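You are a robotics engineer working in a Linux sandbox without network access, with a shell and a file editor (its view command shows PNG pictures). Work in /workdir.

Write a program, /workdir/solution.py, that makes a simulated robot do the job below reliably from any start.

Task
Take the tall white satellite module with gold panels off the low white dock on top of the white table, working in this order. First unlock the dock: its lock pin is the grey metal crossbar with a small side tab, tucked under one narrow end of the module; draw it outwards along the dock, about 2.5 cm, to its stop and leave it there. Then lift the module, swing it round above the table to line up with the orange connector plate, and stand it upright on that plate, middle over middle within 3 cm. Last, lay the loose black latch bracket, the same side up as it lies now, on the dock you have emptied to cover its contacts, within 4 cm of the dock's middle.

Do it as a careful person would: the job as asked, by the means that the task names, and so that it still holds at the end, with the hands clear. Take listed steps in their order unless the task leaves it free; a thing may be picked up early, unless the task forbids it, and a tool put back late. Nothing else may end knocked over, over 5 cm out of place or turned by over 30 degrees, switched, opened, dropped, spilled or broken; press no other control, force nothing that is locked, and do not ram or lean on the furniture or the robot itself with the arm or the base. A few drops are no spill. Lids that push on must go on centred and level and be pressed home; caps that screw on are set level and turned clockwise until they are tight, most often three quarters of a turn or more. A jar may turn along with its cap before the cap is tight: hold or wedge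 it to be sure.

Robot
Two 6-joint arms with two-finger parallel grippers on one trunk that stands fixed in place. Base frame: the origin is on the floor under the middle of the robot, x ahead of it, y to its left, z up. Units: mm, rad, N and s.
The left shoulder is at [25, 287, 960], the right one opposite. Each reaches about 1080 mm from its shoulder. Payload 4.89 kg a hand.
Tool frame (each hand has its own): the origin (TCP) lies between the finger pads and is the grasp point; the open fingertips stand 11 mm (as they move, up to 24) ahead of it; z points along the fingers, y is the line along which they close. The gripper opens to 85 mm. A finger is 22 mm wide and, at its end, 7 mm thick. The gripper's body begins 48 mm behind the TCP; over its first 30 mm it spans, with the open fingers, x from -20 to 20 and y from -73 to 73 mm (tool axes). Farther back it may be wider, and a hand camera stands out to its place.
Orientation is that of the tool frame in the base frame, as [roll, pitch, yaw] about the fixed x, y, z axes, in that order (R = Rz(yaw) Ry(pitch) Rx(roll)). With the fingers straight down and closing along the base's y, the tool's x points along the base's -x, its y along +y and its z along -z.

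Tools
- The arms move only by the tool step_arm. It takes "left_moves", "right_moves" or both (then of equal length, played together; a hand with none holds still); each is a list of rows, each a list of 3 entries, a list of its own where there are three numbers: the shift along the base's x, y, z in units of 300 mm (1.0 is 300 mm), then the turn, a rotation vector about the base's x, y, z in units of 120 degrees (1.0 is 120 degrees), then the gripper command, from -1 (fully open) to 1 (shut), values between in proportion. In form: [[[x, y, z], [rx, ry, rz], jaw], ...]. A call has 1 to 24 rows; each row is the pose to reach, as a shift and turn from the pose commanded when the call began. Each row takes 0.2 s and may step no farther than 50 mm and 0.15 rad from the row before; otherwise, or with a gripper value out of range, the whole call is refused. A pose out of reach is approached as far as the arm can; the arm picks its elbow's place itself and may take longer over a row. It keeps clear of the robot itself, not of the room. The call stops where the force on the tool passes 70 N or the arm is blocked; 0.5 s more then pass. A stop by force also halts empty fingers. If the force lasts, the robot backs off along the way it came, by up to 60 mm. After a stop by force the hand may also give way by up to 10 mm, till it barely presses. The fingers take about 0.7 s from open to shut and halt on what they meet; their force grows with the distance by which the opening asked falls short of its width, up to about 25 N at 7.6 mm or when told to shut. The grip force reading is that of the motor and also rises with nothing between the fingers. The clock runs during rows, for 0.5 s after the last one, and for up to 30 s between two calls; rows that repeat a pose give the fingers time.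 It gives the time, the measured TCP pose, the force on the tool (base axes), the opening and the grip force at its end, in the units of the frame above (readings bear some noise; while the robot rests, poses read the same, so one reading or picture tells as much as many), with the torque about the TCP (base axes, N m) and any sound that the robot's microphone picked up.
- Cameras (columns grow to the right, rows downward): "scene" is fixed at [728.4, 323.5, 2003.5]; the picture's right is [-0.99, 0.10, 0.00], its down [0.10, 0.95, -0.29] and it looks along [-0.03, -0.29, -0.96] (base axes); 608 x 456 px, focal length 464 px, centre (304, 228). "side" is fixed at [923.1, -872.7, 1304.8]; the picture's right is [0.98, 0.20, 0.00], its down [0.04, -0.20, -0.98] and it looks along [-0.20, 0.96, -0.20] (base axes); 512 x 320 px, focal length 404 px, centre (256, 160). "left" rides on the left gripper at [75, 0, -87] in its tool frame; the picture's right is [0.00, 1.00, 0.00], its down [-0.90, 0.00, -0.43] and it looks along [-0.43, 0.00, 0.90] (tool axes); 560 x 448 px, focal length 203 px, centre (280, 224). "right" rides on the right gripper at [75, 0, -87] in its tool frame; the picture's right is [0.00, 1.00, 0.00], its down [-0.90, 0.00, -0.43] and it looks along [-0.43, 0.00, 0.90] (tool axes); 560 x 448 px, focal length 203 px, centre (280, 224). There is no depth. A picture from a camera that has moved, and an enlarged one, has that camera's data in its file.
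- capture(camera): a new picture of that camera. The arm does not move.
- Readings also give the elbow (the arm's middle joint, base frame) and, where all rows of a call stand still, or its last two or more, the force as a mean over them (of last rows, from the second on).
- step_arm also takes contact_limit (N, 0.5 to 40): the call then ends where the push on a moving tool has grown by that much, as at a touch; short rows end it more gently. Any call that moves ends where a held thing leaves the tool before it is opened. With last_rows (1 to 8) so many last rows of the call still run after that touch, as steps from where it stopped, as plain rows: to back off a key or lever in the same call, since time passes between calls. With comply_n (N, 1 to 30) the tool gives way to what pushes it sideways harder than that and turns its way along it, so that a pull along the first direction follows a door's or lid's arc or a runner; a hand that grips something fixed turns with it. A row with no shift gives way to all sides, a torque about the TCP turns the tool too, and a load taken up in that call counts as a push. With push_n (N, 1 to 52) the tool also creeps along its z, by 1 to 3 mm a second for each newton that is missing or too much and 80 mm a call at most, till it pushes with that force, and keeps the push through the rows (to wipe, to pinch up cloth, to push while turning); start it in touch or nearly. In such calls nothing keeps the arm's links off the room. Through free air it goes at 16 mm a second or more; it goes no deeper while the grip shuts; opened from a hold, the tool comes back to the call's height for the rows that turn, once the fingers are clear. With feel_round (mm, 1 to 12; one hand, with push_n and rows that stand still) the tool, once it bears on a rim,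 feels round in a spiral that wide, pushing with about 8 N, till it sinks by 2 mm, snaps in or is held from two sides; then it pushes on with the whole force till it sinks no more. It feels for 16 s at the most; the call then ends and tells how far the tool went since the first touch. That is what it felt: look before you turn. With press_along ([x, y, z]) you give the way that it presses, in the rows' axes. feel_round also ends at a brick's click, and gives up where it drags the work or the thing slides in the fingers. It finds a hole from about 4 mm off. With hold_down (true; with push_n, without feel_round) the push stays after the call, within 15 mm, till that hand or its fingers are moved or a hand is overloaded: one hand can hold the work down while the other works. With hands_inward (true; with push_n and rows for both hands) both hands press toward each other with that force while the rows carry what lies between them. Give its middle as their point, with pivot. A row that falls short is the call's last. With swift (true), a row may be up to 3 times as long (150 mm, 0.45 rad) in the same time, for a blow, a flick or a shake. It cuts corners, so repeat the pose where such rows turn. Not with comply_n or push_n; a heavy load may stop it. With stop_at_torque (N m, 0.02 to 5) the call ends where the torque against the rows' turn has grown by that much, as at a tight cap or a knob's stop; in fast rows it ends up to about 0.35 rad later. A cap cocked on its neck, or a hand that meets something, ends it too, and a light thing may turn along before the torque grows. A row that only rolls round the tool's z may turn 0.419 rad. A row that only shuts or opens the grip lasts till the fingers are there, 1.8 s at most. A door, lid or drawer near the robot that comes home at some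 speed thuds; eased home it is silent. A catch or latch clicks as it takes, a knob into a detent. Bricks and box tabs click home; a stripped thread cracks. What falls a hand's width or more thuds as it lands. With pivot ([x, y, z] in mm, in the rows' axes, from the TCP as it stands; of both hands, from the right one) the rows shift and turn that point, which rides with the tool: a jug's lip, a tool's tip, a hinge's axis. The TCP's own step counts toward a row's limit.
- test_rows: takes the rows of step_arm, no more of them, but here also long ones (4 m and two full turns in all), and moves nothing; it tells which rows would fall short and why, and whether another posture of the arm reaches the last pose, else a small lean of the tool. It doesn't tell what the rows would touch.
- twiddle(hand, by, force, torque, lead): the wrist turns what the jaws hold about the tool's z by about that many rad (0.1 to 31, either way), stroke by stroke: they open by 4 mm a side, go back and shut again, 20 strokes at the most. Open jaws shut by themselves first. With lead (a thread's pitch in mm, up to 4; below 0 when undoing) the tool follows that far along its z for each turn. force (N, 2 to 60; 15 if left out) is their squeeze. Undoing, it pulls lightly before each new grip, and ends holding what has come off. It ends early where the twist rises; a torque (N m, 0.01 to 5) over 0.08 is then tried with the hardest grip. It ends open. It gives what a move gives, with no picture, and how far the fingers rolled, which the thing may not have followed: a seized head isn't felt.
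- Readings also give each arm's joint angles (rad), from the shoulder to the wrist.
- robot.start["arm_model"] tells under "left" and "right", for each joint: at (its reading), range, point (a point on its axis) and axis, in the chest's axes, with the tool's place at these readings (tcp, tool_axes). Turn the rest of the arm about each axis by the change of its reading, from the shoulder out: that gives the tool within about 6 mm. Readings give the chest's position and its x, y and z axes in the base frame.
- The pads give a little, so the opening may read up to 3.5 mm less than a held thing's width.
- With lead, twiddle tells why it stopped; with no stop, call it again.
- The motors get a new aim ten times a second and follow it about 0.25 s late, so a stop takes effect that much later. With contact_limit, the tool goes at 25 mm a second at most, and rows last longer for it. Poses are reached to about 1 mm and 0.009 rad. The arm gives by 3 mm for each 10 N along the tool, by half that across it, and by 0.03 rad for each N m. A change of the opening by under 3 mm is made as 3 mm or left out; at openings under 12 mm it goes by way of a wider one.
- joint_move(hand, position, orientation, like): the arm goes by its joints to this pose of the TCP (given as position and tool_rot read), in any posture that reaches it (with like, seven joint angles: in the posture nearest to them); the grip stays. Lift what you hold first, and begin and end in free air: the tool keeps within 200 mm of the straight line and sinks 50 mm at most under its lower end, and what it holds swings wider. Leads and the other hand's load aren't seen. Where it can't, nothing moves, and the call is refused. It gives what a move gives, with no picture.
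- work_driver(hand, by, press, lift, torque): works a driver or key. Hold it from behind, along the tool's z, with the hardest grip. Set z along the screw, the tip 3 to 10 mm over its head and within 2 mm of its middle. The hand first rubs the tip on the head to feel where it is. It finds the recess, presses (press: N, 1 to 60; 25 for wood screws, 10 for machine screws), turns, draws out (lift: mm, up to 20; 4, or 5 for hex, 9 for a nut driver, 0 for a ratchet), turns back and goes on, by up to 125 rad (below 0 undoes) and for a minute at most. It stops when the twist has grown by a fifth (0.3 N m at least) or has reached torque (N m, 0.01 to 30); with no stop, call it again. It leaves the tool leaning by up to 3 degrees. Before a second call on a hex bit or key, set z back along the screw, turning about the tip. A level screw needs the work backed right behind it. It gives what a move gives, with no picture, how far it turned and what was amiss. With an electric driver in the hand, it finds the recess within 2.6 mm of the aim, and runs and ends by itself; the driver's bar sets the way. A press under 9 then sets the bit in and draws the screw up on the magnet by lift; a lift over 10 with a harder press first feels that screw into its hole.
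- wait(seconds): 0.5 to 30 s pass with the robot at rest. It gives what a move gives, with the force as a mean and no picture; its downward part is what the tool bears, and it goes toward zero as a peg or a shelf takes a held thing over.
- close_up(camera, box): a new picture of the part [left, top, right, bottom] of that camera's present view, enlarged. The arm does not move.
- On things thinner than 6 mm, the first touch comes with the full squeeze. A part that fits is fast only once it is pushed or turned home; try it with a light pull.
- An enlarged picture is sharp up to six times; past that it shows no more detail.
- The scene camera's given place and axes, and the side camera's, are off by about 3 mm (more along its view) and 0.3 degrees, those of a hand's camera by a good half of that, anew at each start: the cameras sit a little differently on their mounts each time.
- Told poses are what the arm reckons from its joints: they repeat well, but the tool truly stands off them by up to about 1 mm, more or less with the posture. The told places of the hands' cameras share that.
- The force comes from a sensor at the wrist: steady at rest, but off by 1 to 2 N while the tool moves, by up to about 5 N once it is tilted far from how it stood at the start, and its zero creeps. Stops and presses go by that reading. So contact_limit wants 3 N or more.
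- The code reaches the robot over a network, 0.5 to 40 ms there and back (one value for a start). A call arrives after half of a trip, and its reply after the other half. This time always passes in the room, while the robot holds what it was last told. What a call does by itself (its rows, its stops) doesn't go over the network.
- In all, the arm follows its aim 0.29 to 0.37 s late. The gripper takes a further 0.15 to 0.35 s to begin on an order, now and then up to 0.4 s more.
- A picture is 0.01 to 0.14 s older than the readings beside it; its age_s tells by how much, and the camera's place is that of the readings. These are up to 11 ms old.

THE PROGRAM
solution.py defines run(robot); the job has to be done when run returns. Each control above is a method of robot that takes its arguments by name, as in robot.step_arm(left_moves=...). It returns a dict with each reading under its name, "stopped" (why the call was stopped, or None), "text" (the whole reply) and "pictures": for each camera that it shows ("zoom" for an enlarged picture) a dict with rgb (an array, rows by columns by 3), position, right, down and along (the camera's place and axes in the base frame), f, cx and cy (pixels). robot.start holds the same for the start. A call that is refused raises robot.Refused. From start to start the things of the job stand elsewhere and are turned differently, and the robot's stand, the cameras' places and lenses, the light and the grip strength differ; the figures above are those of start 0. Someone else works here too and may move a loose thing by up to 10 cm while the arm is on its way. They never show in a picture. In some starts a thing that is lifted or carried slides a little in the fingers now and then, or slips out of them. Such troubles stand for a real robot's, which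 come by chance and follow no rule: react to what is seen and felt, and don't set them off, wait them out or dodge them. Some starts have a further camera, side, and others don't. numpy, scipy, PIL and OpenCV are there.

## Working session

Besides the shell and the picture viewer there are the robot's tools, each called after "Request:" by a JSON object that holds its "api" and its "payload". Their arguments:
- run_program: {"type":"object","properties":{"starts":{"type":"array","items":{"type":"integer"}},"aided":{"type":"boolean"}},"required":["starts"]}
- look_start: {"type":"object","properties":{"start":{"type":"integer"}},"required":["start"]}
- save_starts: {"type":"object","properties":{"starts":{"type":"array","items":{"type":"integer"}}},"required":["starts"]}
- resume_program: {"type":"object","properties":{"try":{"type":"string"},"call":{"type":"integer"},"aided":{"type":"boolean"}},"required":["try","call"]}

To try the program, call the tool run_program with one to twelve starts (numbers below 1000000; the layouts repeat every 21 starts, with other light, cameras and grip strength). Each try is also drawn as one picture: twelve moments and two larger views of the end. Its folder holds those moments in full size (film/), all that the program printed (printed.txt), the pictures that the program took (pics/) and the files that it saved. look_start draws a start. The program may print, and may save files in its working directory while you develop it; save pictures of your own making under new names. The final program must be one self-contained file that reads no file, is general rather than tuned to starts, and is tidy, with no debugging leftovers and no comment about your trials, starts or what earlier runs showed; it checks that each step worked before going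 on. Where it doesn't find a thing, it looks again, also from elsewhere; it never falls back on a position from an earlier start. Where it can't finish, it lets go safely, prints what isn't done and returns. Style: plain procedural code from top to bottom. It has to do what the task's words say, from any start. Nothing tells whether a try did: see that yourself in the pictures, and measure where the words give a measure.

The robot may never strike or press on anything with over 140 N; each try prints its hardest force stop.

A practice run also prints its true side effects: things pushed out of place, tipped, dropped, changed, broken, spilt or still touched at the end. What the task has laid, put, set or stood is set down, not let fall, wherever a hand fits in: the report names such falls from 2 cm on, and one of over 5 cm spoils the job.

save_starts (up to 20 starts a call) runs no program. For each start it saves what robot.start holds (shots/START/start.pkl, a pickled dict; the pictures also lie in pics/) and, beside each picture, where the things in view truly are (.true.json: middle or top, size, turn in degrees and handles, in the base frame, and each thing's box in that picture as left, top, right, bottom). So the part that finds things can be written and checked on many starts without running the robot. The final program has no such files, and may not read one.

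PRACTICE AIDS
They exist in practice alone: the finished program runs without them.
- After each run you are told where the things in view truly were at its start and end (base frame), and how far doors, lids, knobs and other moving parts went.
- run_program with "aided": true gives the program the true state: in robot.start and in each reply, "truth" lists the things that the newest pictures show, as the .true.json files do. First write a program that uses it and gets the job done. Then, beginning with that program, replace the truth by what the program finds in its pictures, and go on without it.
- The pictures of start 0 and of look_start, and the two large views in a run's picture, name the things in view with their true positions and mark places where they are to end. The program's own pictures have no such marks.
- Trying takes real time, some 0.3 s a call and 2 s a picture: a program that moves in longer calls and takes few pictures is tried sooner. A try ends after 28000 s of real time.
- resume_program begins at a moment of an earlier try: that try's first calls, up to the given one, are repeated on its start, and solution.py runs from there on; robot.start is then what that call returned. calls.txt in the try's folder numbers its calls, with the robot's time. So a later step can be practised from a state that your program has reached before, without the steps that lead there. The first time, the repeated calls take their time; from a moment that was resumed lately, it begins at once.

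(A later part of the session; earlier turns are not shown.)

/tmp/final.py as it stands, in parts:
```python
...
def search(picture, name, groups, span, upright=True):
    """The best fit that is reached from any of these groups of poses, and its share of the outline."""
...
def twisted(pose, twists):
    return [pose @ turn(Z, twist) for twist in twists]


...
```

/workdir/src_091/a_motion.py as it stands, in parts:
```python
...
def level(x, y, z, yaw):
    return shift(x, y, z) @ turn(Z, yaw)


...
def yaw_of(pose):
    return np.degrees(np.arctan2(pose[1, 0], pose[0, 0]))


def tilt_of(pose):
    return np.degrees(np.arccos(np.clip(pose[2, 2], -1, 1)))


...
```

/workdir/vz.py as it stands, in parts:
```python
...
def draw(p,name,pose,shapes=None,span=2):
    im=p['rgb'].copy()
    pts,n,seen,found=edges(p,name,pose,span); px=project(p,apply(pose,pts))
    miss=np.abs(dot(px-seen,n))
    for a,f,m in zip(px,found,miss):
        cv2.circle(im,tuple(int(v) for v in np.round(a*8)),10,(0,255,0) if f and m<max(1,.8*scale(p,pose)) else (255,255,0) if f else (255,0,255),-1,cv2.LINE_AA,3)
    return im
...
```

```bash
cd /workdir; ls -d tries/093* 2>/dev/null | head -20; ls; cat lg.sh
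```

```text
__pycache__
ba.py
ba2.py
bs.py
bs.sh
ed.py
fin.py
final_087.py
final_091.py
gr.sh
gs.py
lg.sh
lib.py
log.txt
mk.sh
mkt.py
mm.py
o1.py
old
pics
runs
shots
slips.py
sm.sh
solution.py
src
src_086
src_091
src_v1
start0
summ.py
sv.py
t1.py
t10.py
t11.py
t12.py
t13.py
t14.py
t15.py
t16.py
t17.py
t18.py
t19.py
t2.py
t20.py
t21.py
t22.py
t23.py
t3.py
t4.py
t5.py
t6.py
t7.py
t8.py
t9.py
util.py
v
vz.py
# usage: lg.sh run start [from] [to]
grep -v -e 'tab ' -e pull1 -e pull2 -e 'on plate' runs/$1_start$2/log.txt | sed 's/stopped in row \([0-9]*\) ([a-z]* hand): the/r\1/; s/np.float64(\([0-9]*\)[.0-9]*)/\1/; s/ sw -\?0.0 nod -\?0.0//; s/module/M/; s/bracket/B/; s/ right / R /; s/ left / L /' | cut -c1-165 | sed -n "${3:-1},${4:-200}p"
```

```bash
cd /workdir; cat src/b_vision.py src/c_find.py
```

```text
# ---------------------------------------------------------------- what the things look like

GOLD, ORANGE, DARK, PALE = range(4)


def colour_maps(picture):
    """How gold, orange, dark and pale (not gold) each pixel is; edges are steps of 0.1 to 0.4."""
    if 'maps' not in picture:
        red, green, blue = np.moveaxis(cv2.GaussianBlur(picture['rgb'].astype(np.float32), (0, 0), 0.8), -1, 0)
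        orange = (red - green) / (red + green + 20)
        gold = (green - blue) / (green + blue + 20) - 1.5 * np.maximum(orange - 0.1, 0)
        picture['maps'] = np.array([gold, orange, -0.25 * np.log(np.maximum(red, np.maximum(green, blue)) + 10), -gold])
    return picture['maps']


def mirrored(points):
    return [(side * x, y) for x, y in points for side in (1, -1)]


def slab(points, *heights):
    return np.array([(x, y, z) for x, y in points for z in heights], float)


def barrel(begin, end, y, z, radius):
    around = np.linspace(0, 2 * np.pi, 20, endpoint=False)
    return np.array([(x, y + radius * np.cos(a), z + radius * np.sin(a)) for x in (begin, end) for a in around])


def module_shape():
    """Convex parts as (colour, corners, the way it faces). Parts of no colour only hide others."""
    middle = shift(0, 0, 125.2)
    panel = slab(mirrored([(83.7, 35.4), (83.7, -35.4), (60.2, -45.3), (65.4, 45.1)]), 105.7)
    hinges = [barrel(-54, 54, -45.5, 115, 10), barrel(54, 78, 45.5, 115, 10), barrel(-78, -54, 45.5, 115, 10)]
    parts = [(PALE, np.array([(0, -11, 231), (-9.5, -36, 231), (9.5, -36, 231), (0, -36, 246)]), Z)]
    for face in (np.eye(4), turn(Y, -90), turn(Z, 180) @ turn(Y, -90)):
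        parts += [(GOLD, apply(middle @ face, panel), face[:3, 2])]
        parts += [(None, apply(middle @ face, hinge), face[:3, 2]) for hinge in hinges]
    for (x, z), side in product([(80, 88), (86, -79.7), (-80, -87.3), (-86, 80.2)], (1, -1)):
        square = [(x + a, 50.2 * side, z + b) for a, b in product((-5.8, 5.8), repeat=2)]
        parts += [(DARK, apply(middle, square), side * Y)]
    return parts


def plate_shape():
    around = np.radians([0, 30, 60, 90])
    bend = [(96.3 + 7 * np.cos(a), side * (46.6 + 7 * np.sin(a))) for a in around for side in (1, -1)]
    hinges = [barrel(*row, 34.5, 10.1) for row in [(-51.7, 51.7, 56), (52, 101.4, -56), (-101.4, -52, -56)]]
    return [(ORANGE, part, None) for part in [slab(mirrored(bend), 2.1, 25.9), *hinges]]


def bracket_shape():
    half = slab([(0, 32.9), (65.7, 37.1), (73.6, 15), (73.6, -15), (65.7, -35.8), (0, -33.6)], 0.5, 7.4)
    hinges = [barrel(44.3, 65.7, 46, 10.9, 8.9), barrel(25.4, 46.6, -46, 10.9, 8.9)]
    return [(DARK, part * [side, 1, 1], None) for part in [half, *hinges] for side in (1, -1)]


SHAPES = {'module': module_shape(), 'plate': plate_shape(), 'bracket': bracket_shape()}


# ---------------------------------------------------------------- finding things

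def outline(picture, name, pose):
    """Points on the thing's visible edges (own frame), their outward normals in the picture, their colours."""
    height, width = picture['rgb'].shape[:2]
    eye = spot(inverse(pose) @ picture['pose'])
    covered = np.zeros((height, width), np.uint8)
    if 'in_front' in picture:
        cv2.fillConvexPoly(covered, cv2.convexHull(project(picture, picture['in_front']).astype(np.int32)), 1)
    rows = []
    for colour, points, facing in SHAPES[name]:
        if facing is not None and unit(eye - points.mean(0)) @ facing < 0.2:
            continue
        pixels = project(picture, apply(pose, points))
        ring = cv2.convexHull(pixels.astype(np.float32), returnPoints=False)[:, 0]
        if facing is None or colour is None:
            cv2.fillConvexPoly(covered, np.round(np.clip(pixels[ring], -1e4, 1e4) * 8).astype(np.int32), 1, shift=3)
        for a, b in zip(ring, np.roll(ring, -1)):
            along = pixels[b] - pixels[a]
            count = int(np.linalg.norm(points[b] - points[a]) / 4 + 0.3)
            if colour is not None and count and np.linalg.norm(along) > 4:
                normal = unit(np.array([along[1], -along[0]]))
                shares = (np.arange(count) + 0.5) / count
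                rows += [(*(points[a] + k * (points[b] - points[a])), *normal, colour) for k in shares]
    rows = np.array(rows).reshape(-1, 6)
    outside = np.round(project(picture, apply(pose, rows[:, :3])) + 3 * rows[:, 3:5]).astype(int)
    shown = np.all((outside > 3) & (outside < [width - 4, height - 4]), 1)
    shown[shown] = covered[outside[shown, 1], outside[shown, 0]] == 0
    return rows[shown, :3], rows[shown, 3:5], rows[shown, 5]


def contrast(picture, pixels, normals, colours, reach):
    """By how much each edge's colour is stronger just inside than just outside."""
    def sample(at):
        where = [np.broadcast_to(colours, at.shape[:-1]), at[..., 1], at[..., 0]]
        return ndimage.map_coordinates(colour_maps(picture), where, order=1, mode='nearest')
    return sample(pixels - reach * normals) - sample(pixels + reach * normals)


def scale(picture, pose):
    """Pixels to the millimetre at this place."""
    return picture['f'] / max(spot(inverse(picture['pose']) @ pose)[2], 50)


def best_of(picture, name, poses, span, upright):
    """Of these poses, each moved by up to span (along the table if upright, else across the view),
    the one whose edges fit best."""
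    steps = np.array(list(product(np.arange(-span, span + 1, 3.0), repeat=2)))
    moves = steps @ (np.array([X, Y]) if upright else picture['pose'][:3, :2].T)
    best = (-np.inf, poses[0])
    for pose in poses:
        points, normals, colours = outline(picture, name, pose)
        if len(points) > 10:
            pixels = project(picture, apply(pose, points) + moves[:, None])
            reach = max(2.5 * scale(picture, pose), 1.5)
            scores = np.minimum(contrast(picture, pixels, normals, colours, reach), 0.15).mean(1)
            best = max(best, (scores.max(), shift(*moves[scores.argmax()]) @ pose), key=lambda entry: entry[0])
    return best[1]


def edges(picture, name, pose, span):
    """The outline's points, normals, the pixels where an edge lies within span (mm), and whether it does."""
    points, normals, colours = outline(picture, name, pose)
    pixels = project(picture, apply(pose, points))
    offsets = np.linspace(-1, 1, 41) * max(span * scale(picture, pose), 2.5)
    steps = contrast(picture, pixels + offsets[:, None, None] * normals, normals, colours, 1.5)
    peak = steps.argmax(0)
    found = (steps.max(0) > 0.035) & (peak > 0) & (peak < 40)
    return points, normals, pixels + offsets[peak, None] * normals, found


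def fit(picture, name, pose, upright=True):
    """Refines a pose on the picture's edges. Gives it with the share of the outline that was found there."""
    slack = np.array([50, 50, 3, 0.005, 0.005, 0.3] if upright else [50, 50, 50, 0.3, 0.3, 0.3])
    centre = spot(pose, 0, 0, SIZE[name][2] / 2)
    change = np.zeros(6)

    def moved(by):
        spun = np.eye(4)
        spun[:3, :3] = Rotation.from_rotvec(by[3:]).as_matrix()
        return shift(*(centre + by[:3])) @ spun @ shift(*-centre) @ pose

    for span in (8, 5, 4, 3, 2, 2):
        points, normals, seen, found = edges(picture, name, moved(change), span)
        if found.sum() < 12:
            return pose, 0.0

        def misses(by):
            return dot(project(picture, apply(moved(by), points)) - seen, normals)

        for _ in range(3):
            miss = misses(change)
            slope = np.array([misses(change + 1e-3 * step) - miss for step in np.eye(6)]).T / 1e-3
            weight = found / (1 + (miss / max(0.25 * span * scale(picture, pose), 0.7)) ** 2) ** 2
            stiffness = slope.T * weight @ slope + np.diag(slack ** -2)
            change -= np.linalg.solve(stiffness, slope.T * weight @ miss + change / slack ** 2)
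    return moved(change), float(np.mean(found & (np.abs(misses(change)) < max(0.8 * scale(picture, pose), 1.0))))


def search(picture, name, groups, span, upright=True):
    """The best fit that is reached from any of these groups of poses, and its share of the outline."""
    best = (groups[0][0], 0.0)
    for poses in groups:
        first = fit(picture, name, best_of(picture, name, poses, span, upright), upright)
        best = max(best, first, fit(picture, name, first[0], upright), key=lambda entry: entry[1])
        if best[1] > 0.9:
            break
    return best


GRID = 4.0
GRID_POINTS = np.stack(np.meshgrid(np.arange(250, 1350, GRID), np.arange(-950, 1000, GRID)), -1)


def from_above(picture, image, height):
    """The image laid out on the level plane at this height."""
    pixels = project(picture, np.dstack([GRID_POINTS, np.full(GRID_POINTS.shape[:2], height)])).astype(np.float32)
    return cv2.remap(image, pixels[..., 0], pixels[..., 1], cv2.INTER_LINEAR)


def table_colour(picture):
    pixels = picture['rgb'].reshape(-1, 3)[::7].astype(np.float32)
    light = pixels.min(1)
    return np.median(pixels[light >= np.percentile(light, 60)], axis=0)


def candidates(picture, name, foot):
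    """The likeliest places of the thing, standing at this height, in a whole picture."""
    seen = SHAPES[name][1:2] if name == 'module' else SHAPES[name]
    colour, parts = seen[0][0], [points for _, points, _ in seen]
    white = colour_maps({'rgb': np.tile(table_colour(picture), (3, 3, 1))})[colour, 1, 1]
    low, high = {GOLD: (0.07, 0.16), ORANGE: (0.10, 0.20), DARK: (0.22, 0.34)}[colour]
    strength = np.clip((colour_maps(picture)[colour] - white - low) / (high - low), 0, 1)
    strength = from_above(picture, strength, foot + parts[0][:, 2].max())
    yaws = np.arange(0, 360, 7.5)
    scores = []
    for yaw in yaws:
        inside = np.zeros((75, 75), np.uint8)
        for points in parts:
            ring = cv2.convexHull(np.round((apply(turn(Z, yaw), points)[:, :2] / GRID + 37) * 8).astype(np.int32))
            cv2.fillConvexPoly(inside, ring, 1, shift=3)
        around = cv2.dilate(inside, np.ones((9, 9), np.uint8)) - inside
        kernel = inside / inside.sum() - around / around.sum()
        scores.append(cv2.filter2D(strength, -1, kernel, borderType=cv2.BORDER_CONSTANT))
    top, yaw = np.max(scores, 0), yaws[np.argmax(scores, 0)]
    peaks = np.argwhere((top == ndimage.maximum_filter(top, 25)) & (top > 0.3))
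    peaks = sorted(map(tuple, peaks), key=lambda peak: -top[peak])[:3]
    return [level(*GRID_POINTS[peak], foot, yaw[peak]) for peak in peaks]


# The heights at which each thing may stand: first where it starts, then where else it may come to rest.
DOCKED = TABLE + 55
STANDS = {'module': (DOCKED, TABLE, TABLE + 27, TABLE + 44), 'plate': (TABLE,), 'bracket': (TABLE, TABLE + 73)}


def nearest_stand(name, z):
    return min(STANDS[name], key=lambda height: abs(height - z))


def standing(name, pose):
    """The pose made exactly level at one of the thing's heights, if it is nearly so."""
    height = nearest_stand(name, pose[2, 3])
    if tilt_of(pose) > 1.5 or abs(height - pose[2, 3]) > 8:
        return pose
    return level(*spot(pose, 0, 0, 15)[:2], height, yaw_of(pose))


def twisted(pose, twists):
    return [pose @ turn(Z, twist) for twist in twists]


def likeness(picture, name, pose):
    """The share of the outline that has the thing's colour well inside it and not well outside it."""
    points, normals, colours = outline(picture, name, pose)
    pixels = project(picture, apply(pose, points))
    steps = contrast(picture, pixels, normals, colours, max(3 * scale(picture, pose), 1.5))
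    return np.sum(steps > 0.1) / max(len(steps), 1)


def level_fit(picture, name, guess):
    """The best fit of the thing standing level near a guess, either way round."""
    fits = [search(picture, name, [twisted(guess, half_turn + np.array([-4, 0, 4]))], 15) for half_turn in (0, 180)]
    return max(fits, key=lambda entry: entry[1] + 2 * likeness(picture, name, entry[0]))


def askew_fit(picture, name, guess):
    """The best fit of the thing near a guess if it has been dropped and one of its sides is propped up."""
    eye, half = picture['pose'][:3, 3], SIZE[name][2] / 2
    ray = spot(guess, 0, 0, half) - eye
    foot = nearest_stand(name, corners(guess, SIZE[name])[:, 2].min())
    groups = []
    for half_turn, way in product((0, 180), range(0, 360, 90)):
        groups.append([])
        for tilt, aside, twist in product((8, 16, 24, 32, 40), (-30, 0, 30), (-8, 0, 8)):
            axis = turn(Z, way + aside)[:3, 0]
            pose = turn(Z, yaw_of(guess) + half_turn + twist) @ turn(axis, tilt) @ shift(0, 0, -half)
            height = foot - corners(pose, SIZE[name], -3)[:, 2].min()
            groups[-1].append(shift(*eye + ray * (height - eye[2]) / ray[2]) @ pose)
    return search(picture, name, groups, 15, upright=False)


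def whole_views(job):
    """Whole pictures of the table: the scene camera's, then the hands' from several places."""
    for hand in HANDS:
        park(job, hand)
    yield snap(job, 'scene')
    for y in (-200, 200, -550, 550):
        hand = 'left' if y > 0 else 'right'
        if viewpoint(job, hand, np.array([780.0, y, TABLE]), np.array([-0.5, 0, 1]), 620):
            yield snap(job, hand)
            park(job, hand)


def sightings(job, name):
    """Poses in which the thing is seen on the table, view by view, the likeliest first. Each likely
    place is enlarged, and the thing is tried there at each of its heights, level and then askew."""
    feet = STANDS[name] if 'dock' in job.things else STANDS[name][:1]
    for picture in whole_views(job):
        eye, looks = picture['pose'][:3, 3], []
        for guess in candidates(picture, name, np.mean(feet)):
            close = snap(job, picture['camera'], corners(guess, SIZE[name], 35))
            ray = spot(guess, 0, 0, SIZE[name][2]) - eye
            looks += [(close, shift(*ray * (foot - guess[2, 3]) / ray[2]) @ guess) for foot in feet]
        fits = []
        for close, guess in looks:
            pose, share = level_fit(close, name, guess)
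            fits.append((level(*pose[:2, 3], guess[2, 3], yaw_of(pose)), share))
        if name != 'plate' and all(share < 0.75 for _, share in fits):
            fits += [(pose, share - 0.05) for pose, share in (askew_fit(close, name, guess) for close, guess in looks)]
        for pose, share in sorted(fits, key=lambda entry: -entry[1])[:2]:
            log(job, 'sighting', name, picture['camera'], pose, share)
            if share > (0.45 if name == 'plate' else 0.6):
                yield pose
    raise Trouble(f'the {name} was not found')


def locate(job, name):
    job.things[name] = next(sightings(job, name))


def clutter(job):
    """Where the scene camera sees something other than bare table, on the grid."""
    picture = snap(job, 'scene')
    colours = (cv2.GaussianBlur(picture['rgb'].astype(np.float32), (0, 0), 1) + 5) / (table_colour(picture) + 5)
    bare = (colours.max(-1) > 0.5) & (colours.max(-1) < 1.35 * colours.min(-1))
    job.clutter = ndimage.binary_opening(from_above(picture, bare.astype(np.float32), TABLE + 15) < 0.5, iterations=2)


def look_up(grid, points):
    cells = np.round((points[..., :2] - GRID_POINTS[0, 0]) / GRID).astype(int)
    rows, columns = grid.shape
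    return grid[np.clip(cells[..., 1], 0, rows - 1), np.clip(cells[..., 0], 0, columns - 1)]
```

```bash
cd /workdir; ls runs/093_start510 runs/093_start510/pics | head -120; grep -n "capture\|close_up" runs/093_start510/calls.txt | cut -c1-140 | tail -40
```

```text
runs/093_start510:
calls.txt
film
film.png
log.txt
pics
printed.txt
solution.py

runs/093_start510/pics:
000_left.json
000_left.png
000_right.json
000_right.png
000_scene.json
000_scene.png
000_side.json
000_side.png
004_scene.json
004_scene.png
005_zoom.json
005_zoom.png
006_zoom.json
006_zoom.png
007_zoom.json
007_zoom.png
008_scene.json
008_scene.png
009_zoom.json
009_zoom.png
010_scene.json
010_scene.png
011_zoom.json
011_zoom.png
012_zoom.json
012_zoom.png
013_zoom.json
013_zoom.png
014_scene.json
014_scene.png
016_zoom.json
016_zoom.png
032_zoom.json
032_zoom.png
034_scene.json
034_scene.png
035_zoom.json
035_zoom.png
048_zoom.json
048_zoom.png
051_zoom.json
051_zoom.png
055_zoom.json
055_zoom.png
058_zoom.json
058_zoom.png
068_zoom.json
068_zoom.png
073_zoom.json
073_zoom.png
076_zoom.json
076_zoom.png
092_zoom.json
092_zoom.png
095_scene.json
095_scene.png
096_zoom.json
096_zoom.png
097_zoom.json
097_zoom.png
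098_zoom.json
098_zoom.png
100_zoom.json
100_zoom.png
103_right.json
103_right.png
104_zoom.json
104_zoom.png
105_zoom.json
105_zoom.png
106_zoom.json
106_zoom.png
110_left.json
110_left.png
111_zoom.json
111_zoom.png
112_zoom.json
112_zoom.png
113_zoom.json
113_zoom.png
117_zoom.json
117_zoom.png
120_right.json
120_right.png
121_zoom.json
121_zoom.png
122_zoom.json
122_zoom.png
125_zoom.json
125_zoom.png
127_zoom.json
127_zoom.png
131_left.json
131_left.png
132_zoom.json
132_zoom.png
7:7 7.3 s capture
8:8 7.9 s close_up
9:9 8.2 s capture
10:10 8.9 s close_up
11:11 8.9 s close_up
12:12 9.0 s close_up
13:13 9.9 s capture
15:15 14.6 s close_up
27:27 35.8 s close_up
29:29 40.2 s capture
30:30 40.8 s close_up
40:40 78.9 s close_up
42:42 80.5 s close_up
45:45 87.1 s close_up
48:48 89.8 s close_up
55:55 109.9 s close_up
59:59 121.6 s close_up
61:61 136.0 s close_up
74:74 170.0 s close_up
76:76 179.7 s capture
77:77 180.3 s close_up
78:78 180.3 s close_up
79:79 180.4 s close_up
81:81 186.6 s close_up
83:83 193.3 s capture
84:84 193.9 s close_up
85:85 193.9 s close_up
86:86 194.0 s close_up
89:89 222.5 s capture
90:90 223.1 s close_up
91:91 223.1 s close_up
92:92 223.2 s close_up
95:95 253.3 s close_up
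97:97 262.3 s capture
98:98 263.0 s close_up
99:99 263.0 s close_up
101:101 280.4 s close_up
103:103 285.9 s close_up
106:106 297.0 s capture
107:107 297.6 s close_up
```

```bash
cd /workdir; python3 -c "
from PIL import Image
import glob
n=['092_zoom','096_zoom','100_zoom','111_zoom','117_zoom','121_zoom']
ims=[Image.open('runs/093_start510/pics/%s.png'%k).convert('RGB') for k in n]
W=Image.new('RGB',(1500,800))
for i,im in enumerate(ims):
    im.thumbnail((500,400)); W.paste(im,((i%3)*500,(i//3)*400))
W.save('v/a.png')"
```

```text
(no output)
```

View /workdir/v/a.png

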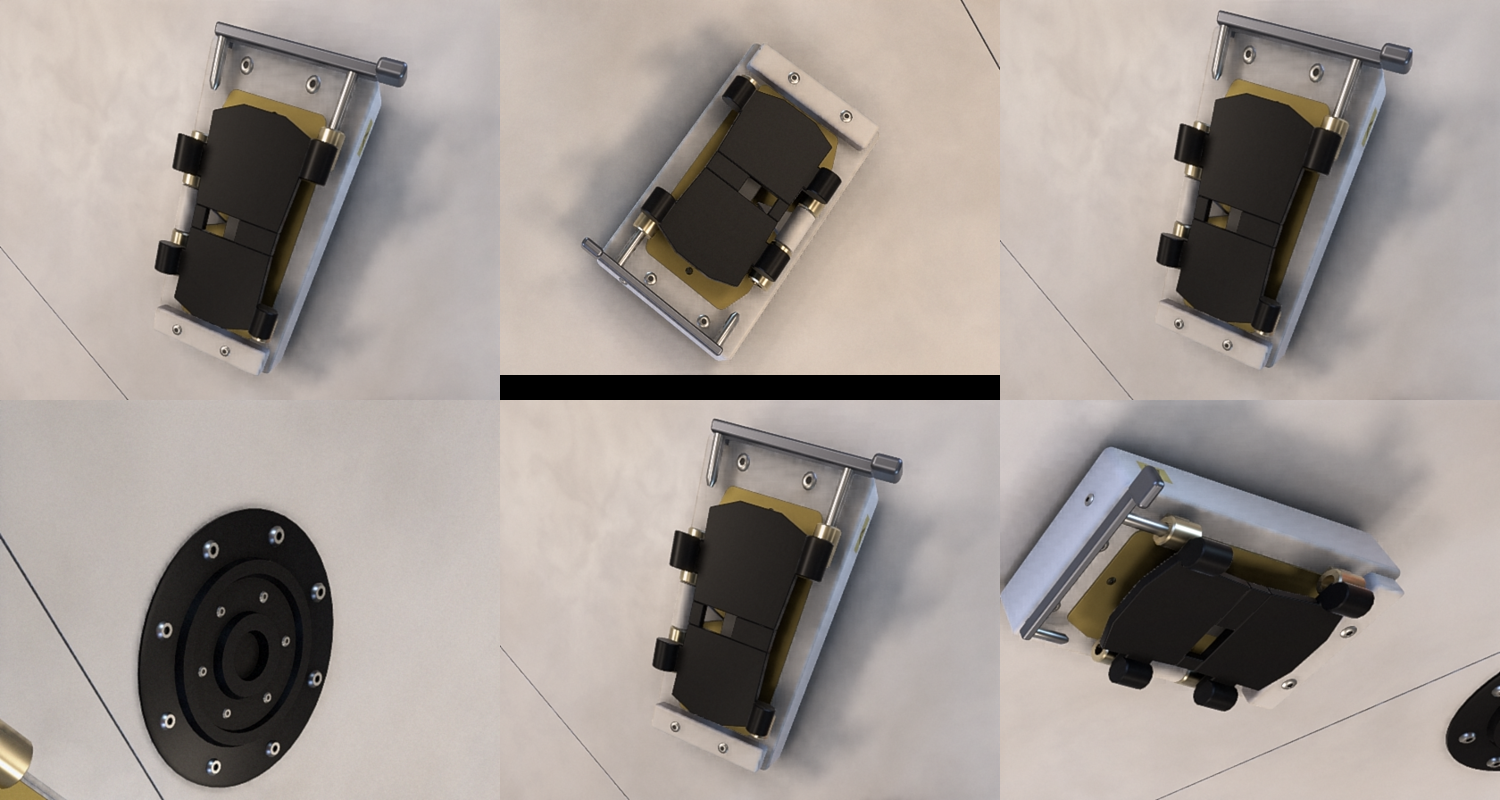

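```bash
cd /workdir; cat vz.py | head -60; cat lib.py | head -40; tail -15 runs/093_start510/printed.txt; cat runs/093_start510/pics/092_zoom.json | head -c 900; ls runs/093_start510/film
```

```text
from solution import *
import solution as S
from PIL import Image
import util,pickle,glob
def draw(p,name,pose,shapes=None,span=2):
    im=p['rgb'].copy()
    pts,n,seen,found=edges(p,name,pose,span); px=project(p,apply(pose,pts))
    miss=np.abs(dot(px-seen,n))
    for a,f,m in zip(px,found,miss):
        cv2.circle(im,tuple(int(v) for v in np.round(a*8)),10,(0,255,0) if f and m<max(1,.8*scale(p,pose)) else (255,255,0) if f else (255,0,255),-1,cv2.LINE_AA,3)
    return im
def views():
    out=[]
    for d in sorted(glob.glob('runs/*/views.pkl')):
        th,vs=pickle.load(open(d,'rb'))
        for i,(n,p) in enumerate(vs):
            if n!='all': out.append((d.split('/')[1]+':'+str(i),n,p,th[n]))
    return out
import numpy as np, cv2, pickle
from scipy.spatial.transform import Rotation as Ro
Z=np.array([0,0,1.])
S={}
def unit(v): v=np.asarray(v,float); return v/np.linalg.norm(v)
def rot(v): return Ro.from_rotvec(v).as_matrix()
def rz(a): return rot(Z*a)
def rvec(R): return Ro.from_matrix(R).as_rotvec()
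def axes(z,x):
    z=unit(z); x=unit(np.asarray(x,float)-z*(z@x)); return np.column_stack([x,np.cross(z,x),z])
def wrap(a): return (a+np.pi)%(2*np.pi)-np.pi
LIM=np.array([[-2.967,2.967],[-1.658,1.954],[0.035,2.862],[-1.152,4.764],[-2.967,2.967],[-3.054,3.054]])
def ik(hand,p,R,flip=1):
    """joint angles (6) and link points; None if out of reach"""
    m=np.array([1,-1. if hand=='left' else 1,1]); p=p*m; z=R[:,2]*m; x=R[:,0]*m
    B=np.array([60,-420,960.]); W=p-242*z-B
    rho=np.hypot(W[0],W[1])
    if rho<140: return None
    q1=np.arctan2(W[1],W[0])-np.arcsin(134/rho)
    er=np.array([np.cos(q1),np.sin(q1),0]); el=np.array([-er[1],er[0],0])
    c=np.cross(z,el); n=np.linalg.norm(c)
    if n<1e-3: return None
    a=flip*c/n; q5=flip*np.arctan2(n,z@el)
    V=W-100*a; r,h=V@er,V[2]; d=np.hypot(r,h)
    ce=(d*d-425**2-392**2)/(2*425*392)
    if abs(ce)>1: return None
    q3=np.arccos(ce); q2=np.arctan2(r,h)-np.arctan2(392*np.sin(q3),425+392*ce)
    th=np.arctan2(-a[2],a@er); q4=(q2+q3-th+1.3)%(2*np.pi)-1.3
    q6=np.arctan2(np.cross(-a,x)@z,-a@x)
    E=B+425*(np.sin(q2)*er+np.cos(q2)*Z)
    pts=np.array([B+138*el,E+138*el,E+7*el,B+V-127*el,B+V,B+W,p])*m
    return np.array([q1,q2,q3,q4,q5,q6]),pts,d
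def note(o):
    S['o']=o; return o
def pose(h):
    o=S['o']; return np.array(o[h+'_position']),Ro.from_euler('xyz',o[h+'_tool_rot']).as_matrix()
def init(robot):
    S['r']=robot; S['o']=robot.start
    S['cmd']={h:pose(h) for h in('left','right')}; S['jaw']={h:1-2*min(85,robot.start[h+'_opening'])/85 for h in('left','right')}
def jw(mm): return float(np.clip(1-2*mm/85,-1,1))
Stopped: the bracket was not found. Not done: lay the bracket on the dock; check that the module still stands on the plate
{"position": [773.3, -187.8, 1301.2], "right": [-0.9297, -0.007, -0.3682], "down": [-0.1634, 0.9038, 0.3955], "along": [0.33, 0.4279, -0.8414], "f": 432.6, "cx": 259.8, "cy": 462.5, "age_s": 0.132}00_0s.png
01_7s.png
02_17s.png
03_36s.png
04_65s.png
05_87s.png
06_100s.png
07_136s.png
08_162s.png
09_193s.png
10_262s.png
11_308s.png
```

```bash
cd /workdir; cat > t24.py <<'E'
from vz import *
import json
def load(f):
    j=json.load(open(f+'.json')); rgb=np.array(Image.open(f+'.png').convert('RGB'))
    pose=np.eye(4); pose[:3,:3]=np.array([j['right'],j['down'],j['along']]).T; pose[:3,3]=j['position']
    return dict(rgb=rgb,pose=pose,f=j['f'],cx=j['cx'],cy=j['cy'],camera='right')
if __name__=='__main__':
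    p=load('runs/093_start510/pics/092_zoom')
    ims=[]
    for yaw in (72.6,72.6-180):
        pose=level(888,-187.5,993,yaw)
        for up in (True,False):
            s,sh=search(p,'bracket',[[g] for g in twisted(pose,(0,-3,3))],21,up)
            print(yaw,up,s[:3,3].round(1),round(yaw_of(s),1),round(tilt_of(s),1),sh)
            ims.append(draw(p,'bracket',s))
    Image.fromarray(np.vstack([np.hstack(ims[:2]),np.hstack(ims[2:])])).save('v/a.png')
E
python3 t24.py; grep -n "def snap" -A28 src/a_motion.py; grep -n "def project" -A8 src/a_motion.py
```

```text
72.6 True [ 885.4 -184.8  993.4] 75.2 0.1 0.3135593220338983
72.6 False [ 883.1 -185.1 1004.6] 71.6 10.1 0.5213675213675214
-107.4 True [ 895.6 -189.7  996.5] -107.5 0.1 0.3673469387755102
-107.4 False [ 890.9 -187.6 1003.5] -104.9 7.6 0.45544554455445546
307:def snap(job, camera, points=None):
308-    """A new picture, enlarged on these points if they are given."""
309-    view = lens(job, camera)
310-    full = np.array([view['cx'], view['cy']]) * 2
311-    if points is None:
312-        picture = job.robot.capture(camera=camera)['pictures'][camera]
313-    else:
314-        pixels = project(view, points)
315-        size = full * np.clip(np.max(np.ptp(pixels, axis=0) / full), 1 / 6, 1)
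316-        corner = np.clip((pixels.min(0) + pixels.max(0) - size) / 2, 0, full - size)
317-        box = [int(side) for side in (*corner, *(corner + size))]
318-        picture = job.robot.close_up(camera=camera, box=box)['pictures']['zoom']
319-    return dict(picture, pose=camera_pose(picture), camera=camera)
320-
321-
322-def corners(pose, size, margin=0.0):
323-    signs = np.array(list(product((-1, 1), repeat=3)))
324-    return apply(pose, signs * (np.array(size) / 2 + margin) + [0, 0, size[2] / 2])
325-
326-
327-def viewpoint(job, hand, target, towards, distance, hidden_by=(), others=()):
328-    """Takes the hand's camera to where it sees the target from about this direction and distance,
329-    clear of the postures that the other arm is going to take. False if there is no such place."""
330-    if hand == job.holder:
331-        return False
332-    mount = job.lenses[hand]['pose'][:3, 3]
333-    bearing, rise = np.degrees(np.arctan2(towards[1], towards[0])), np.degrees(np.arcsin(unit(towards)[2]))
334-    poses, costs = [], []
335-    for swing, lift, far, roll in product(range(-90, 91, 10), (-20, -10, 0, 10, 20), (1, 1.25, 1.6), (0, 90, 180, 270)):
296:def project(picture, points):
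297-    seen = apply(inverse(picture['pose']), points)
298-    return picture['f'] * seen[..., :2] / np.maximum(seen[..., 2:], 1) + [picture['cx'] - 0.5, picture['cy'] - 0.5]
299-
300-
301-def lens(job, camera):
302-    """The camera's data as it stands now."""
303-    first = job.lenses[camera]
304-    return dict(first, pose=tool(job, camera) @ first['pose']) if camera in HANDS else first
```

View /workdir/v/a.png

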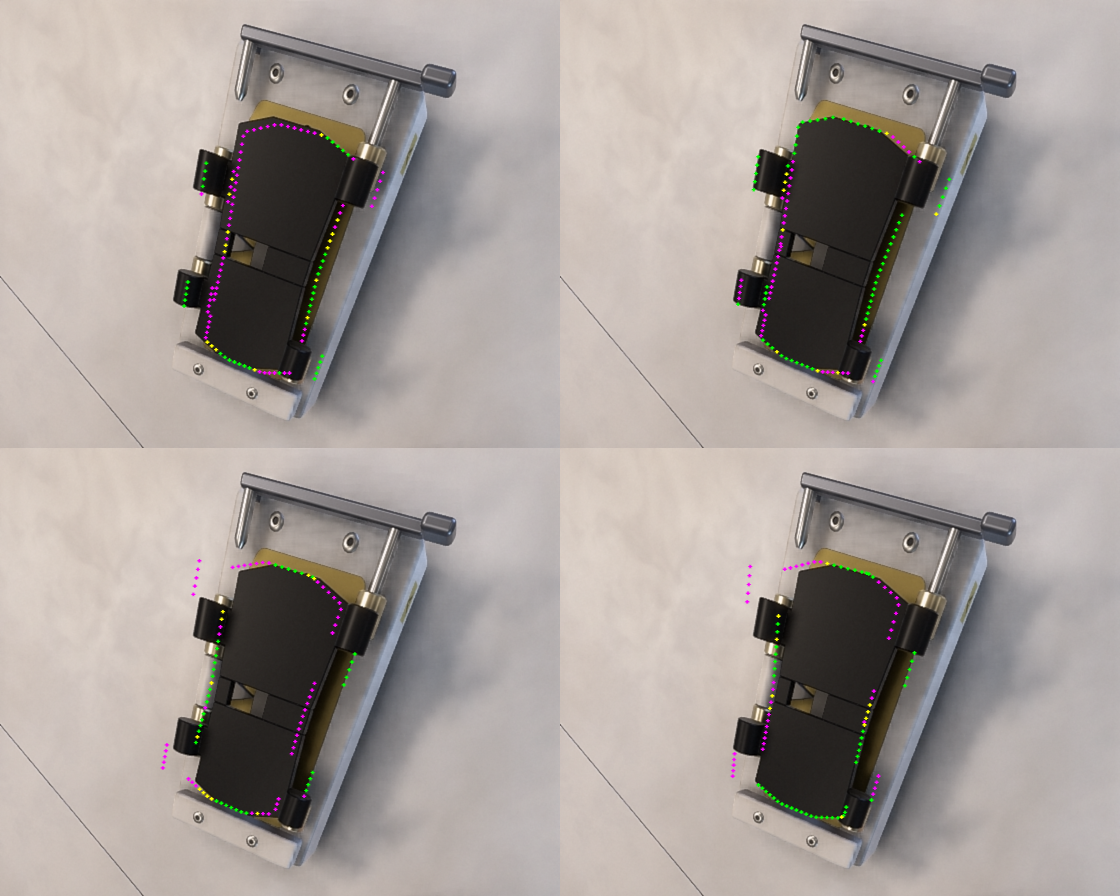

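View /workdir/runs/093_start508/film.png

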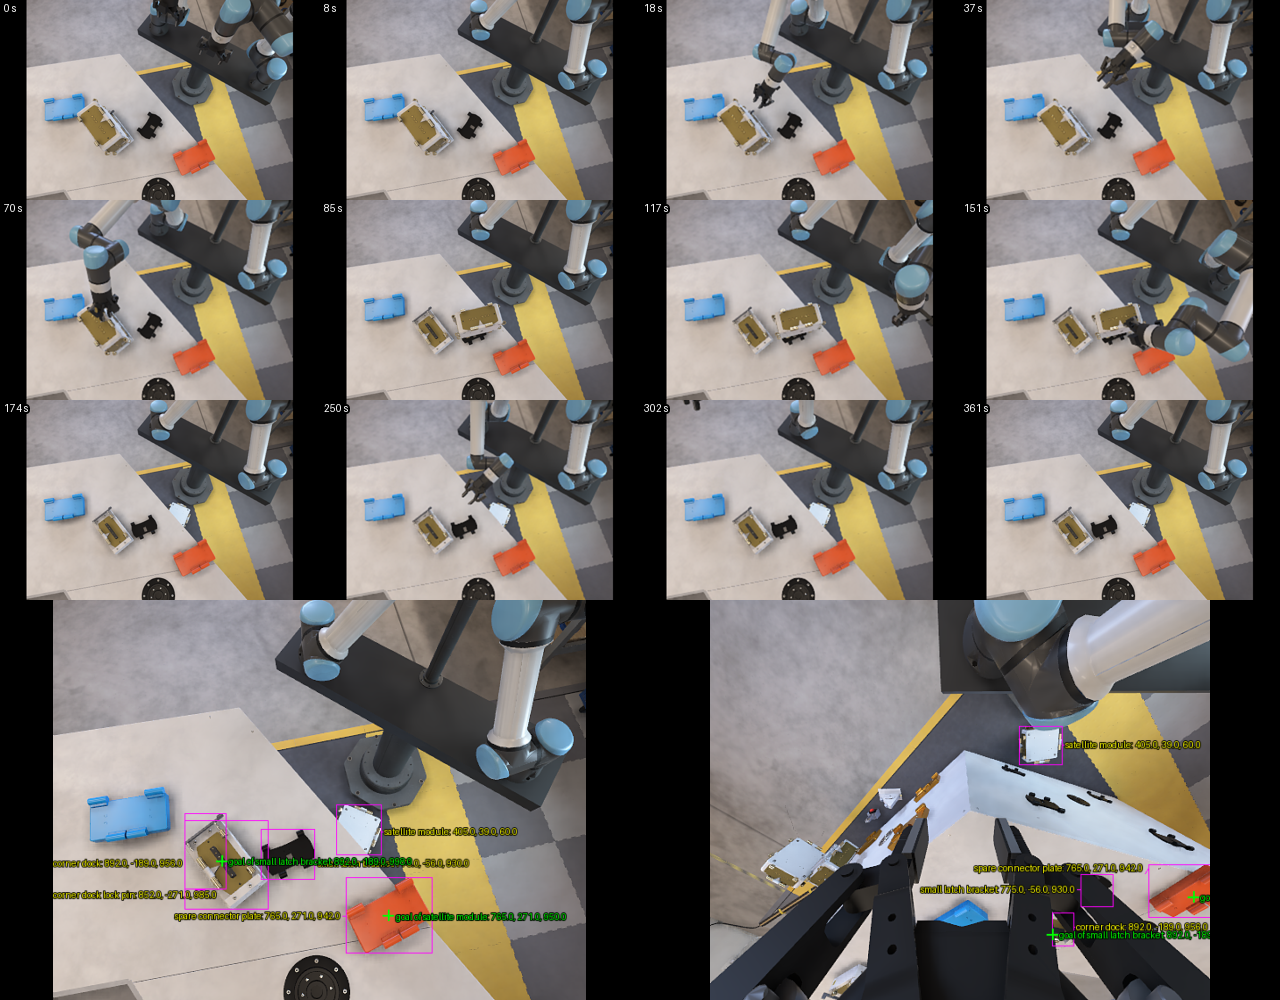

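```bash
cd /workdir; cat src/d_plan.py
```

```text
# ---------------------------------------------------------------- planning a transfer

BAR = np.array([0, -45.5, 240.0])       # the middle of the module's top hinge bar
EDGE = np.array([0, 54, 0])             # the edge of its foot that is farthest from under the bar
BAR_WIDTH, WAIST_WIDTH, BARREL_LENGTH = 19.0, 68.5, 21.3
STAND_OFF = 65.0
FOOTPRINT = {'module': (-145, 145, -95, 80), 'bracket': (-95, 95, -75, 75)}     # as carried, with a margin
BERTH = {'module': (-116, 116, -85, 72), 'bracket': (-88, 88, -70, 70)}         # as set down and lifted
FEET = {'module': [(66, -70), (90, 60)], 'bracket': [(74, -55), (74, 55)]}
LOWEST_WAY = {'module': TABLE + 45, 'bracket': TABLE}
HOVER = 38.0                            # how high over its place the module's carry begins and ends
TABLE_TOP = np.array([[-650, 360], [-320, 100]])    # the part near the robot, in the frame of the dock fixed on it
STOP_COST, MAKESHIFT_COST = 25.0, 170.0
FALL_COST = {'module': 0.12, 'bracket': 0.02}   # for each millimetre of the way and unit of hazard

# Places as (pose, cost). The module's seats on the plate: in the first, the hinge barrels of the two
# mesh. In the others, half a turn round, the module stands on the plate's round barrels. Its foot is just too
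# narrow to span their crests, so it is set a little askew, with a corner over each.
SEATS = [(shift(1.0, 11.0, 27), 0), (level(0, 0, 44.5, 175), 40), (level(0, 0, 44.5, 185), 40)]

# The bracket's beds on the dock. Lying along the dock it covers the contacts and is borne by them and
# by the dock's barrels. The beds off the middle are for an arm that cannot reach farther.
BEDS = [(level(0, y, 73, half_turn + twist), 2 * abs(y) + (180 - half_turn) / 30 + twist ** 2 / 20)
        for y in (0, -15) for half_turn in (0, 180) for twist in range(-30, 31, 10)]


def about(point, axis, degrees):
    return shift(*point) @ turn(axis, degrees) @ shift(*-np.array(point, float))


def leaning(point, swing, nod=0.0):
    return about(point, Y, nod) @ about(point, X, -swing)


def camera_sides(lean):
    """A leaning hand must have its camera on top."""
    return (1, -1) if abs(lean) <= 20 else (np.sign(lean),)


def bar_grip(slant, lean, side, tilt, slide):
    """A way to take the bar: slanted, so that the outer finger hooks under it, and leaning along it.
    The bar lies off the module's middle, so the hand first tips the module about its far edge, till the
    weight no longer twists it in the fingers. Short of reach, the foot slides meanwhile."""
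    a, b = np.radians([slant, lean])
    inward = Y * np.sin(a) - Z * np.cos(a)
    z = inward * np.cos(b) + X * np.sin(b)
    tip = BAR + inward * (18 - 0.35 * abs(slant - 31) - 11 * abs(np.sin(b))) + X * lean ** 3 / 30000
    pose = pointing(tip - 24 * z, z, side * X)
    back, carried, lift = pose @ shift(0, 0, -STAND_OFF), leaning(EDGE, tilt) @ pose, shift(0, -slide, HOVER)
    tipping = [shift(0, -slide * k, 2 * k) @ leaning(EDGE, tilt * k) @ pose for k in (0.5, 1)]
    shallow = max(slant - 30, 0) * max(abs(lean) - 30, 0)       # such a finger is stopped short by the hinge
    cost = (slant - 27) ** 4 / 600 + lean ** 2 / 100 + shallow * tilt / 8 + slide / 2
    return SimpleNamespace(
        pose=pose, carried=carried, lift=lift, cost=cost, inward=inward, width=BAR_WIDTH * (np.cos(a) + np.sin(a)),
        label=(slant, lean, int(slide), int(tilt)),
        hover=HOVER, headroom=20,
        take=[back, pose, *tipping, lift @ carried], put=[back, pose, carried, shift(0, 0, HOVER) @ carried])


def module_grips(squeeze):
    """The ways to take the module. The weaker the hand's squeeze, the more it has to be tipped."""
    grips = []
    # For an arm that is short of reach: how far the foot slides, and how much of the tilt is left out.
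    shortcuts = [(0, 0), (20, 0), (40, 0), (60, 0), (0, 3), (45, 3), (60, 3), (45, 5), (60, 5)]
    for slant, lean, (slide, less) in product(range(20, 41, 5), range(-60, 61, 10), shortcuts):
        tilt = np.clip(12 - 0.6 * (squeeze - 21), 2, 12) + 0.3 * max(slant - 30, 0) - less
        for side in camera_sides(lean) * bool(tilt >= 2):
            grips.append(bar_grip(slant, lean, side, tilt, slide))
            grips[-1].cost += 5 * less ** 2
    return grips


def bracket_grips():
    """Ways to take the bracket: across its waist, leaning along its length, or else by the ends of one
    of its barrels, from which it sags."""
    waist = [(np.eye(4), WAIST_WIDTH, 17, lean, 0) for lean in np.arange(-55, 56, 2.5)]
    barrels = [(level(x, y, 0, 90), BARREL_LENGTH, 23.5, lean, 22)
               for x, y in mirrored([(55, 49), (36, -49)]) for lean in range(-30, 31, 10)]
    grips = []
    for frame, width, ahead, lean, sag in waist + barrels:
        b = np.radians(lean)
        z = X * np.sin(b) - Z * np.cos(b)
        tip = np.array([0.2 * lean, 0, 2 + 11 * abs(np.sin(b))])
        for side in camera_sides(lean):
            pose = frame @ pointing(tip - ahead * z, z, side * X)
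            grips.append(SimpleNamespace(
                pose=pose, carried=pose, lift=shift(0, 0, 30), cost=1.4 * sag + lean ** 2 / 80,
                width=width, hover=14 + sag, headroom=10 + sag,
                label=(float(lean), int(frame[0, 3])),
                take=[shift(0, 0, 85) @ pose, shift(0, 0, 40) @ pose, pose], put=[shift(0, 0, 45) @ pose, pose]))
    return grips


def arm_room(job, hand, poses, touching, skip=()):
    """The working arm's clearance at these tool poses, with the other arm parked."""
    return room(job, hand, joints(hand, poses), touching, skip, [joints(OTHER[hand], parked(OTHER[hand]))])


def touched(job, name, stand):
    """What the fingers come near when they take or put the thing there."""
    on_dock = box_distance(stand[None, :3, 3], job.things['dock'], SIZE['dock'])[0] < 15
    return [name, 'dock'] if on_dock else [name]


def tightness(job, name, hand, grips, stand, stage):
    """For each grip, a cost for how tight it is to take or put the thing there; inf if the arm cannot."""
    scene = SimpleNamespace(things=dict(job.things, **{name: stand}))
    poses = stand @ np.array([getattr(grip, stage) for grip in grips])
    clear = np.full(len(grips), -1.0)
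    within = reaches(hand, poses).all(1)
    clear[within] = arm_room(scene, hand, poses[within], touched(job, name, stand), ['bracket']).min(1)
    return np.where(clear > 0, 3 * np.maximum(10 - clear, 0), np.inf)


def lifted(grip, stand):
    """Where a thing is taken when it is lifted from its stand, even if it lay askew."""
    return level(*stand[:3, 3] + 2.5 * tilt_of(stand) * Z, yaw_of(stand)) @ grip.lift


def patch(x0, x1, y0, y1):
    return slab(product(np.linspace(x0, x1, 13), np.linspace(y0, y1, 11)), 0)


def on_table(job, points):
    points = apply(inverse(job.things['dock']), points)[..., :2]
    return np.all((points > TABLE_TOP[:, 0]) & (points < TABLE_TOP[:, 1]), -1)


def relief(job, name):
    """The heights of what lies on the table, apart from the named thing, on the grid."""
    heights = TABLE + 45.0 * job.clutter
    for other, pose in job.things.items():
        if other != name:
            cells = np.round((corners(pose, SIZE[other])[:, :2] - GRID_POINTS[0, 0]) / GRID)
            ring = cv2.convexHull(cells.astype(np.int32))
            heights = np.maximum(heights, cv2.fillConvexPoly(np.zeros_like(heights), ring, pose[2, 3] + SIZE[other][2]))
    return heights


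def courses(hand, start, end):
    """Ways over the table from one pose to another, as level poses at no height: straight or bent,
    turning either way round, on the way or on the spot at both ends."""
    part = np.linspace(0, 1, 49)
    trip, spin = gap(start, end)[0], wrap(yaw_of(end) - yaw_of(start))
    homeward = unit((ARM_BASE * MIRROR[hand] - start[:3, 3] - trip / 2) * [1, 1, 0])
    heading = np.degrees(np.arctan2(trip[1], trip[0])) - yaw_of(start)
    for swing in (spin, spin - 360 * np.sign(spin)):
        lengthwise = swing / 2 + wrap(2 * heading - swing) / 2
        styles = [(part, np.interp(part, turning, (0, swing)))
                  for turning in ((0, 1), (0, 0.5), (0.25, 0.75), (0.5, 1))]
        styles += [(np.clip(2 * part - 0.5, 0, 1), np.interp(part, (0, 0.25, 0.75, 1), (0, midway, midway, swing)))
                   for midway in (0, lengthwise, swing)]
        for (progress, turned), bend in product(styles, (0, 40, 80, 140, 200, -40, -80, -140)):
            places = start[:3, 3] + np.outer(progress, trip) + np.outer(bend * np.sin(np.pi * progress), homeward)
            strides = np.linalg.norm(np.diff(places, axis=0), axis=1)
            steps = np.maximum(strides, 320 * np.radians(np.abs(np.diff(turned))))
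            poses = np.tile(np.eye(4), (len(part), 1, 1))
            poses[:, :3, :3] = Rotation.from_rotvec(np.outer(np.radians(yaw_of(start) + turned), Z)).as_matrix()
            poses[:, :2, 3] = places[:, :2]
            yield poses, steps


def hazard(job, heights, poses):
    """How bad a fall would be at each of these places. Worst is beside the table, or with one long side
    over something high, for then the thing would topple."""
    ground = look_up(heights, apply(poses, patch(-85, 85, -55, 55))).reshape(-1, 13, 11).max(1)
    lopsided = np.abs(ground[:, :5].max(1) - ground[:, 6:].max(1)) > 25
    beside = ~on_table(job, apply(poses, patch(-45, 45, -35, 35))).all(1)
    return 0.3 + 0.3 * (ground.max(1) > TABLE) + 3 * lopsided + 3 * beside


def carry_way(job, name, hand, grip, start, end):
    """Tool poses that take the lifted thing from above start to above end, low but over all that is in
    the way, and where a fall would do the least harm; before them, that way's cost (inf if there is none)."""
    start, end = lifted(grip, start), end @ shift(0, 0, grip.hover)
    heights, footprint, ways = relief(job, name), patch(*FOOTPRINT[name]), []
    for poses, steps in courses(hand, start, end):
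        under = np.maximum(look_up(heights, apply(poses[1:-1], footprint)).max(1), LOWEST_WAY[name])
        needs = np.concatenate([[start[2, 3]], under + grip.headroom, [end[2, 3]]])
        along = np.concatenate([[0], np.cumsum(steps)])
        poses[:, 2, 3] = (needs - 0.4 * np.abs(along - along[:, None])).max(1)
        poses[[0, -1]] = start, end
        way = poses @ grip.carried
        if under.max() < TABLE + 100 and np.abs(np.diff(joints(hand, way), axis=0)).max() < 0.5:
            ways.append((FALL_COST[name] * steps @ hazard(job, heights, poses[1:]), way))
    for cost, way in cheapest(ways):
        if arm_room(job, hand, way, [name, 'dock'], [name]).min() > 0:
            return cost, way
    return np.inf, None


def way_cost(job, name, legs):
    """The cost of the ways of these carries, each given as (hand, grip, start, end); inf if one cannot be done."""
    for hand, grip, start, end in legs:
        for stand, stage in ((start, 'take'), (end, 'put')):
            if np.isinf(tightness(job, name, hand, [grip], stand, stage)[0]):
                return np.inf
    return sum(carry_way(job, name, *leg)[0] for leg in legs)


def resting_places(job, name):
    """Bare spots on the table top, near the thing, at which it could be set down and taken up again."""
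    places = job.things['dock'] @ [shift(x, y) for x, y in product(*(range(*span, 10) for span in TABLE_TOP))]
    near = np.linalg.norm(spot(places) - job.things[name][:3, 3], axis=1) < 450
    stands = (places[near, None] @ np.array(twisted(np.eye(4), range(0, 360, 10)))).reshape(-1, 4, 4)
    stands = stands[on_table(job, apply(stands, slab(mirrored(FEET[name]), 0))).all(1)]
    for other, pose in job.things.items():
        margin = 30 if other == 'dock' else 3
        if other != name:
            stands = stands[box_distance(stands[:, :3, 3], pose, SIZE[other]) > 70]
            stands = stands[box_distance(apply(stands, patch(*BERTH[name])), pose, SIZE[other]).min(1) > margin]
    stands = stands[~look_up(job.clutter, apply(stands, patch(-85, 85, -60, 60))).any(1)]
    return np.random.default_rng(0).permutation(stands)[:1200]


def best_grips(grips, costs, hand, stands, stage):
    """For each stand, the cheapest of the grips that is within reach there, and its cost."""
    best, price = np.zeros(len(stands), int), np.full(len(stands), np.inf)
    for k in np.argsort(costs)[:np.isfinite(costs).sum()]:
        wanting = np.flatnonzero(np.isinf(price))
        served = wanting[reaches(hand, stands[wanting, None] @ np.array(getattr(grips[k], stage))).all(1)]
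        best[served], price[served] = k, costs[k]
    return best, price


def cheapest(options):
    return sorted((option for option in options if np.isfinite(option[0])), key=lambda option: option[0])


def plan(job, name, goals, held=None):
    """The hand, the grip, the way and the stand for the next carry: to one of the goals (pose, cost) or to
    a stop on the table, from which another grip reaches one. The last value is the goal's number, or None.
    If all that is too awkward, it goes to a stop at which it is easier to take.
    A thing that is held already, by (hand, grip), keeps that grip."""
    start, grips = job.things[name], job.grips[name]
    own = np.array([grip.cost for grip in grips])
    takes, puts, options, makeshifts = {}, {}, [], []
    for hand in HANDS:
        allowed = [held is None or hand == held[0] and grip is held[1] for grip in grips]
        takes[hand] = np.where(allowed, own + tightness(job, name, hand, grips, start, 'take'), np.inf)
        puts[hand] = np.array([own + cost + tightness(job, name, hand, grips, end, 'put') for end, cost in goals])
        direct = takes[hand] + puts[hand] - own
        for goal, k in np.argwhere(np.isfinite(direct)):
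            options.append((direct[goal, k], goal, [(hand, grips[k], start, goals[goal][0])]))
    stops = resting_places(job, name)
    away = np.linalg.norm(stops[:, :3, 3] - start[:3, 3], axis=1)
    onward = {hand: best_grips(grips, puts[hand].min(0), hand, stops, 'take') for hand in HANDS}
    again = np.min([best_grips(grips, own, hand, stops, 'take')[1] for hand in HANDS], 0)
    for hand in HANDS:
        first, there = best_grips(grips, takes[hand], hand, stops, 'put')
        for k in np.flatnonzero(np.isfinite(there)):
            leg = (hand, grips[first[k]], start, stops[k])
            if held or again[k] < takes[hand].min() - 10:
                makeshifts.append((MAKESHIFT_COST + there[k] + min(again[k], 500) + away[k] / 20, None, [leg]))
            for second, (later, on) in onward.items():
                end = goals[puts[second][:, later[k]].argmin()][0]
                detour = away[k] + np.linalg.norm(stops[k, :3, 3] - end[:3, 3])
                legs = [leg, (second, grips[later[k]], stops[k], end)]
                options.append((STOP_COST + there[k] + on[k] + detour / 25, None, legs))
    plans = []
    for offers, enough in ((cheapest(options)[:400], 30), (cheapest(makeshifts)[:100], 8)):
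        count = len(plans)
        for cost, goal, legs in offers:
            if len(plans) < count + enough and all(cost < total for total, *_ in plans):
                plans = cheapest([*plans, (cost + way_cost(job, name, legs), goal, legs)])
    if not plans:
        raise Trouble(f'no arm can move the {name} where it has to go')
    cost, goal, legs = plans[0]
    job.note = (cost, [(leg[0][0], leg[1].label) for leg in legs])
    hand, grip, _, end = legs[0]
    return hand, grip, carry_way(job, name, *legs[0])[1], end, goal
```

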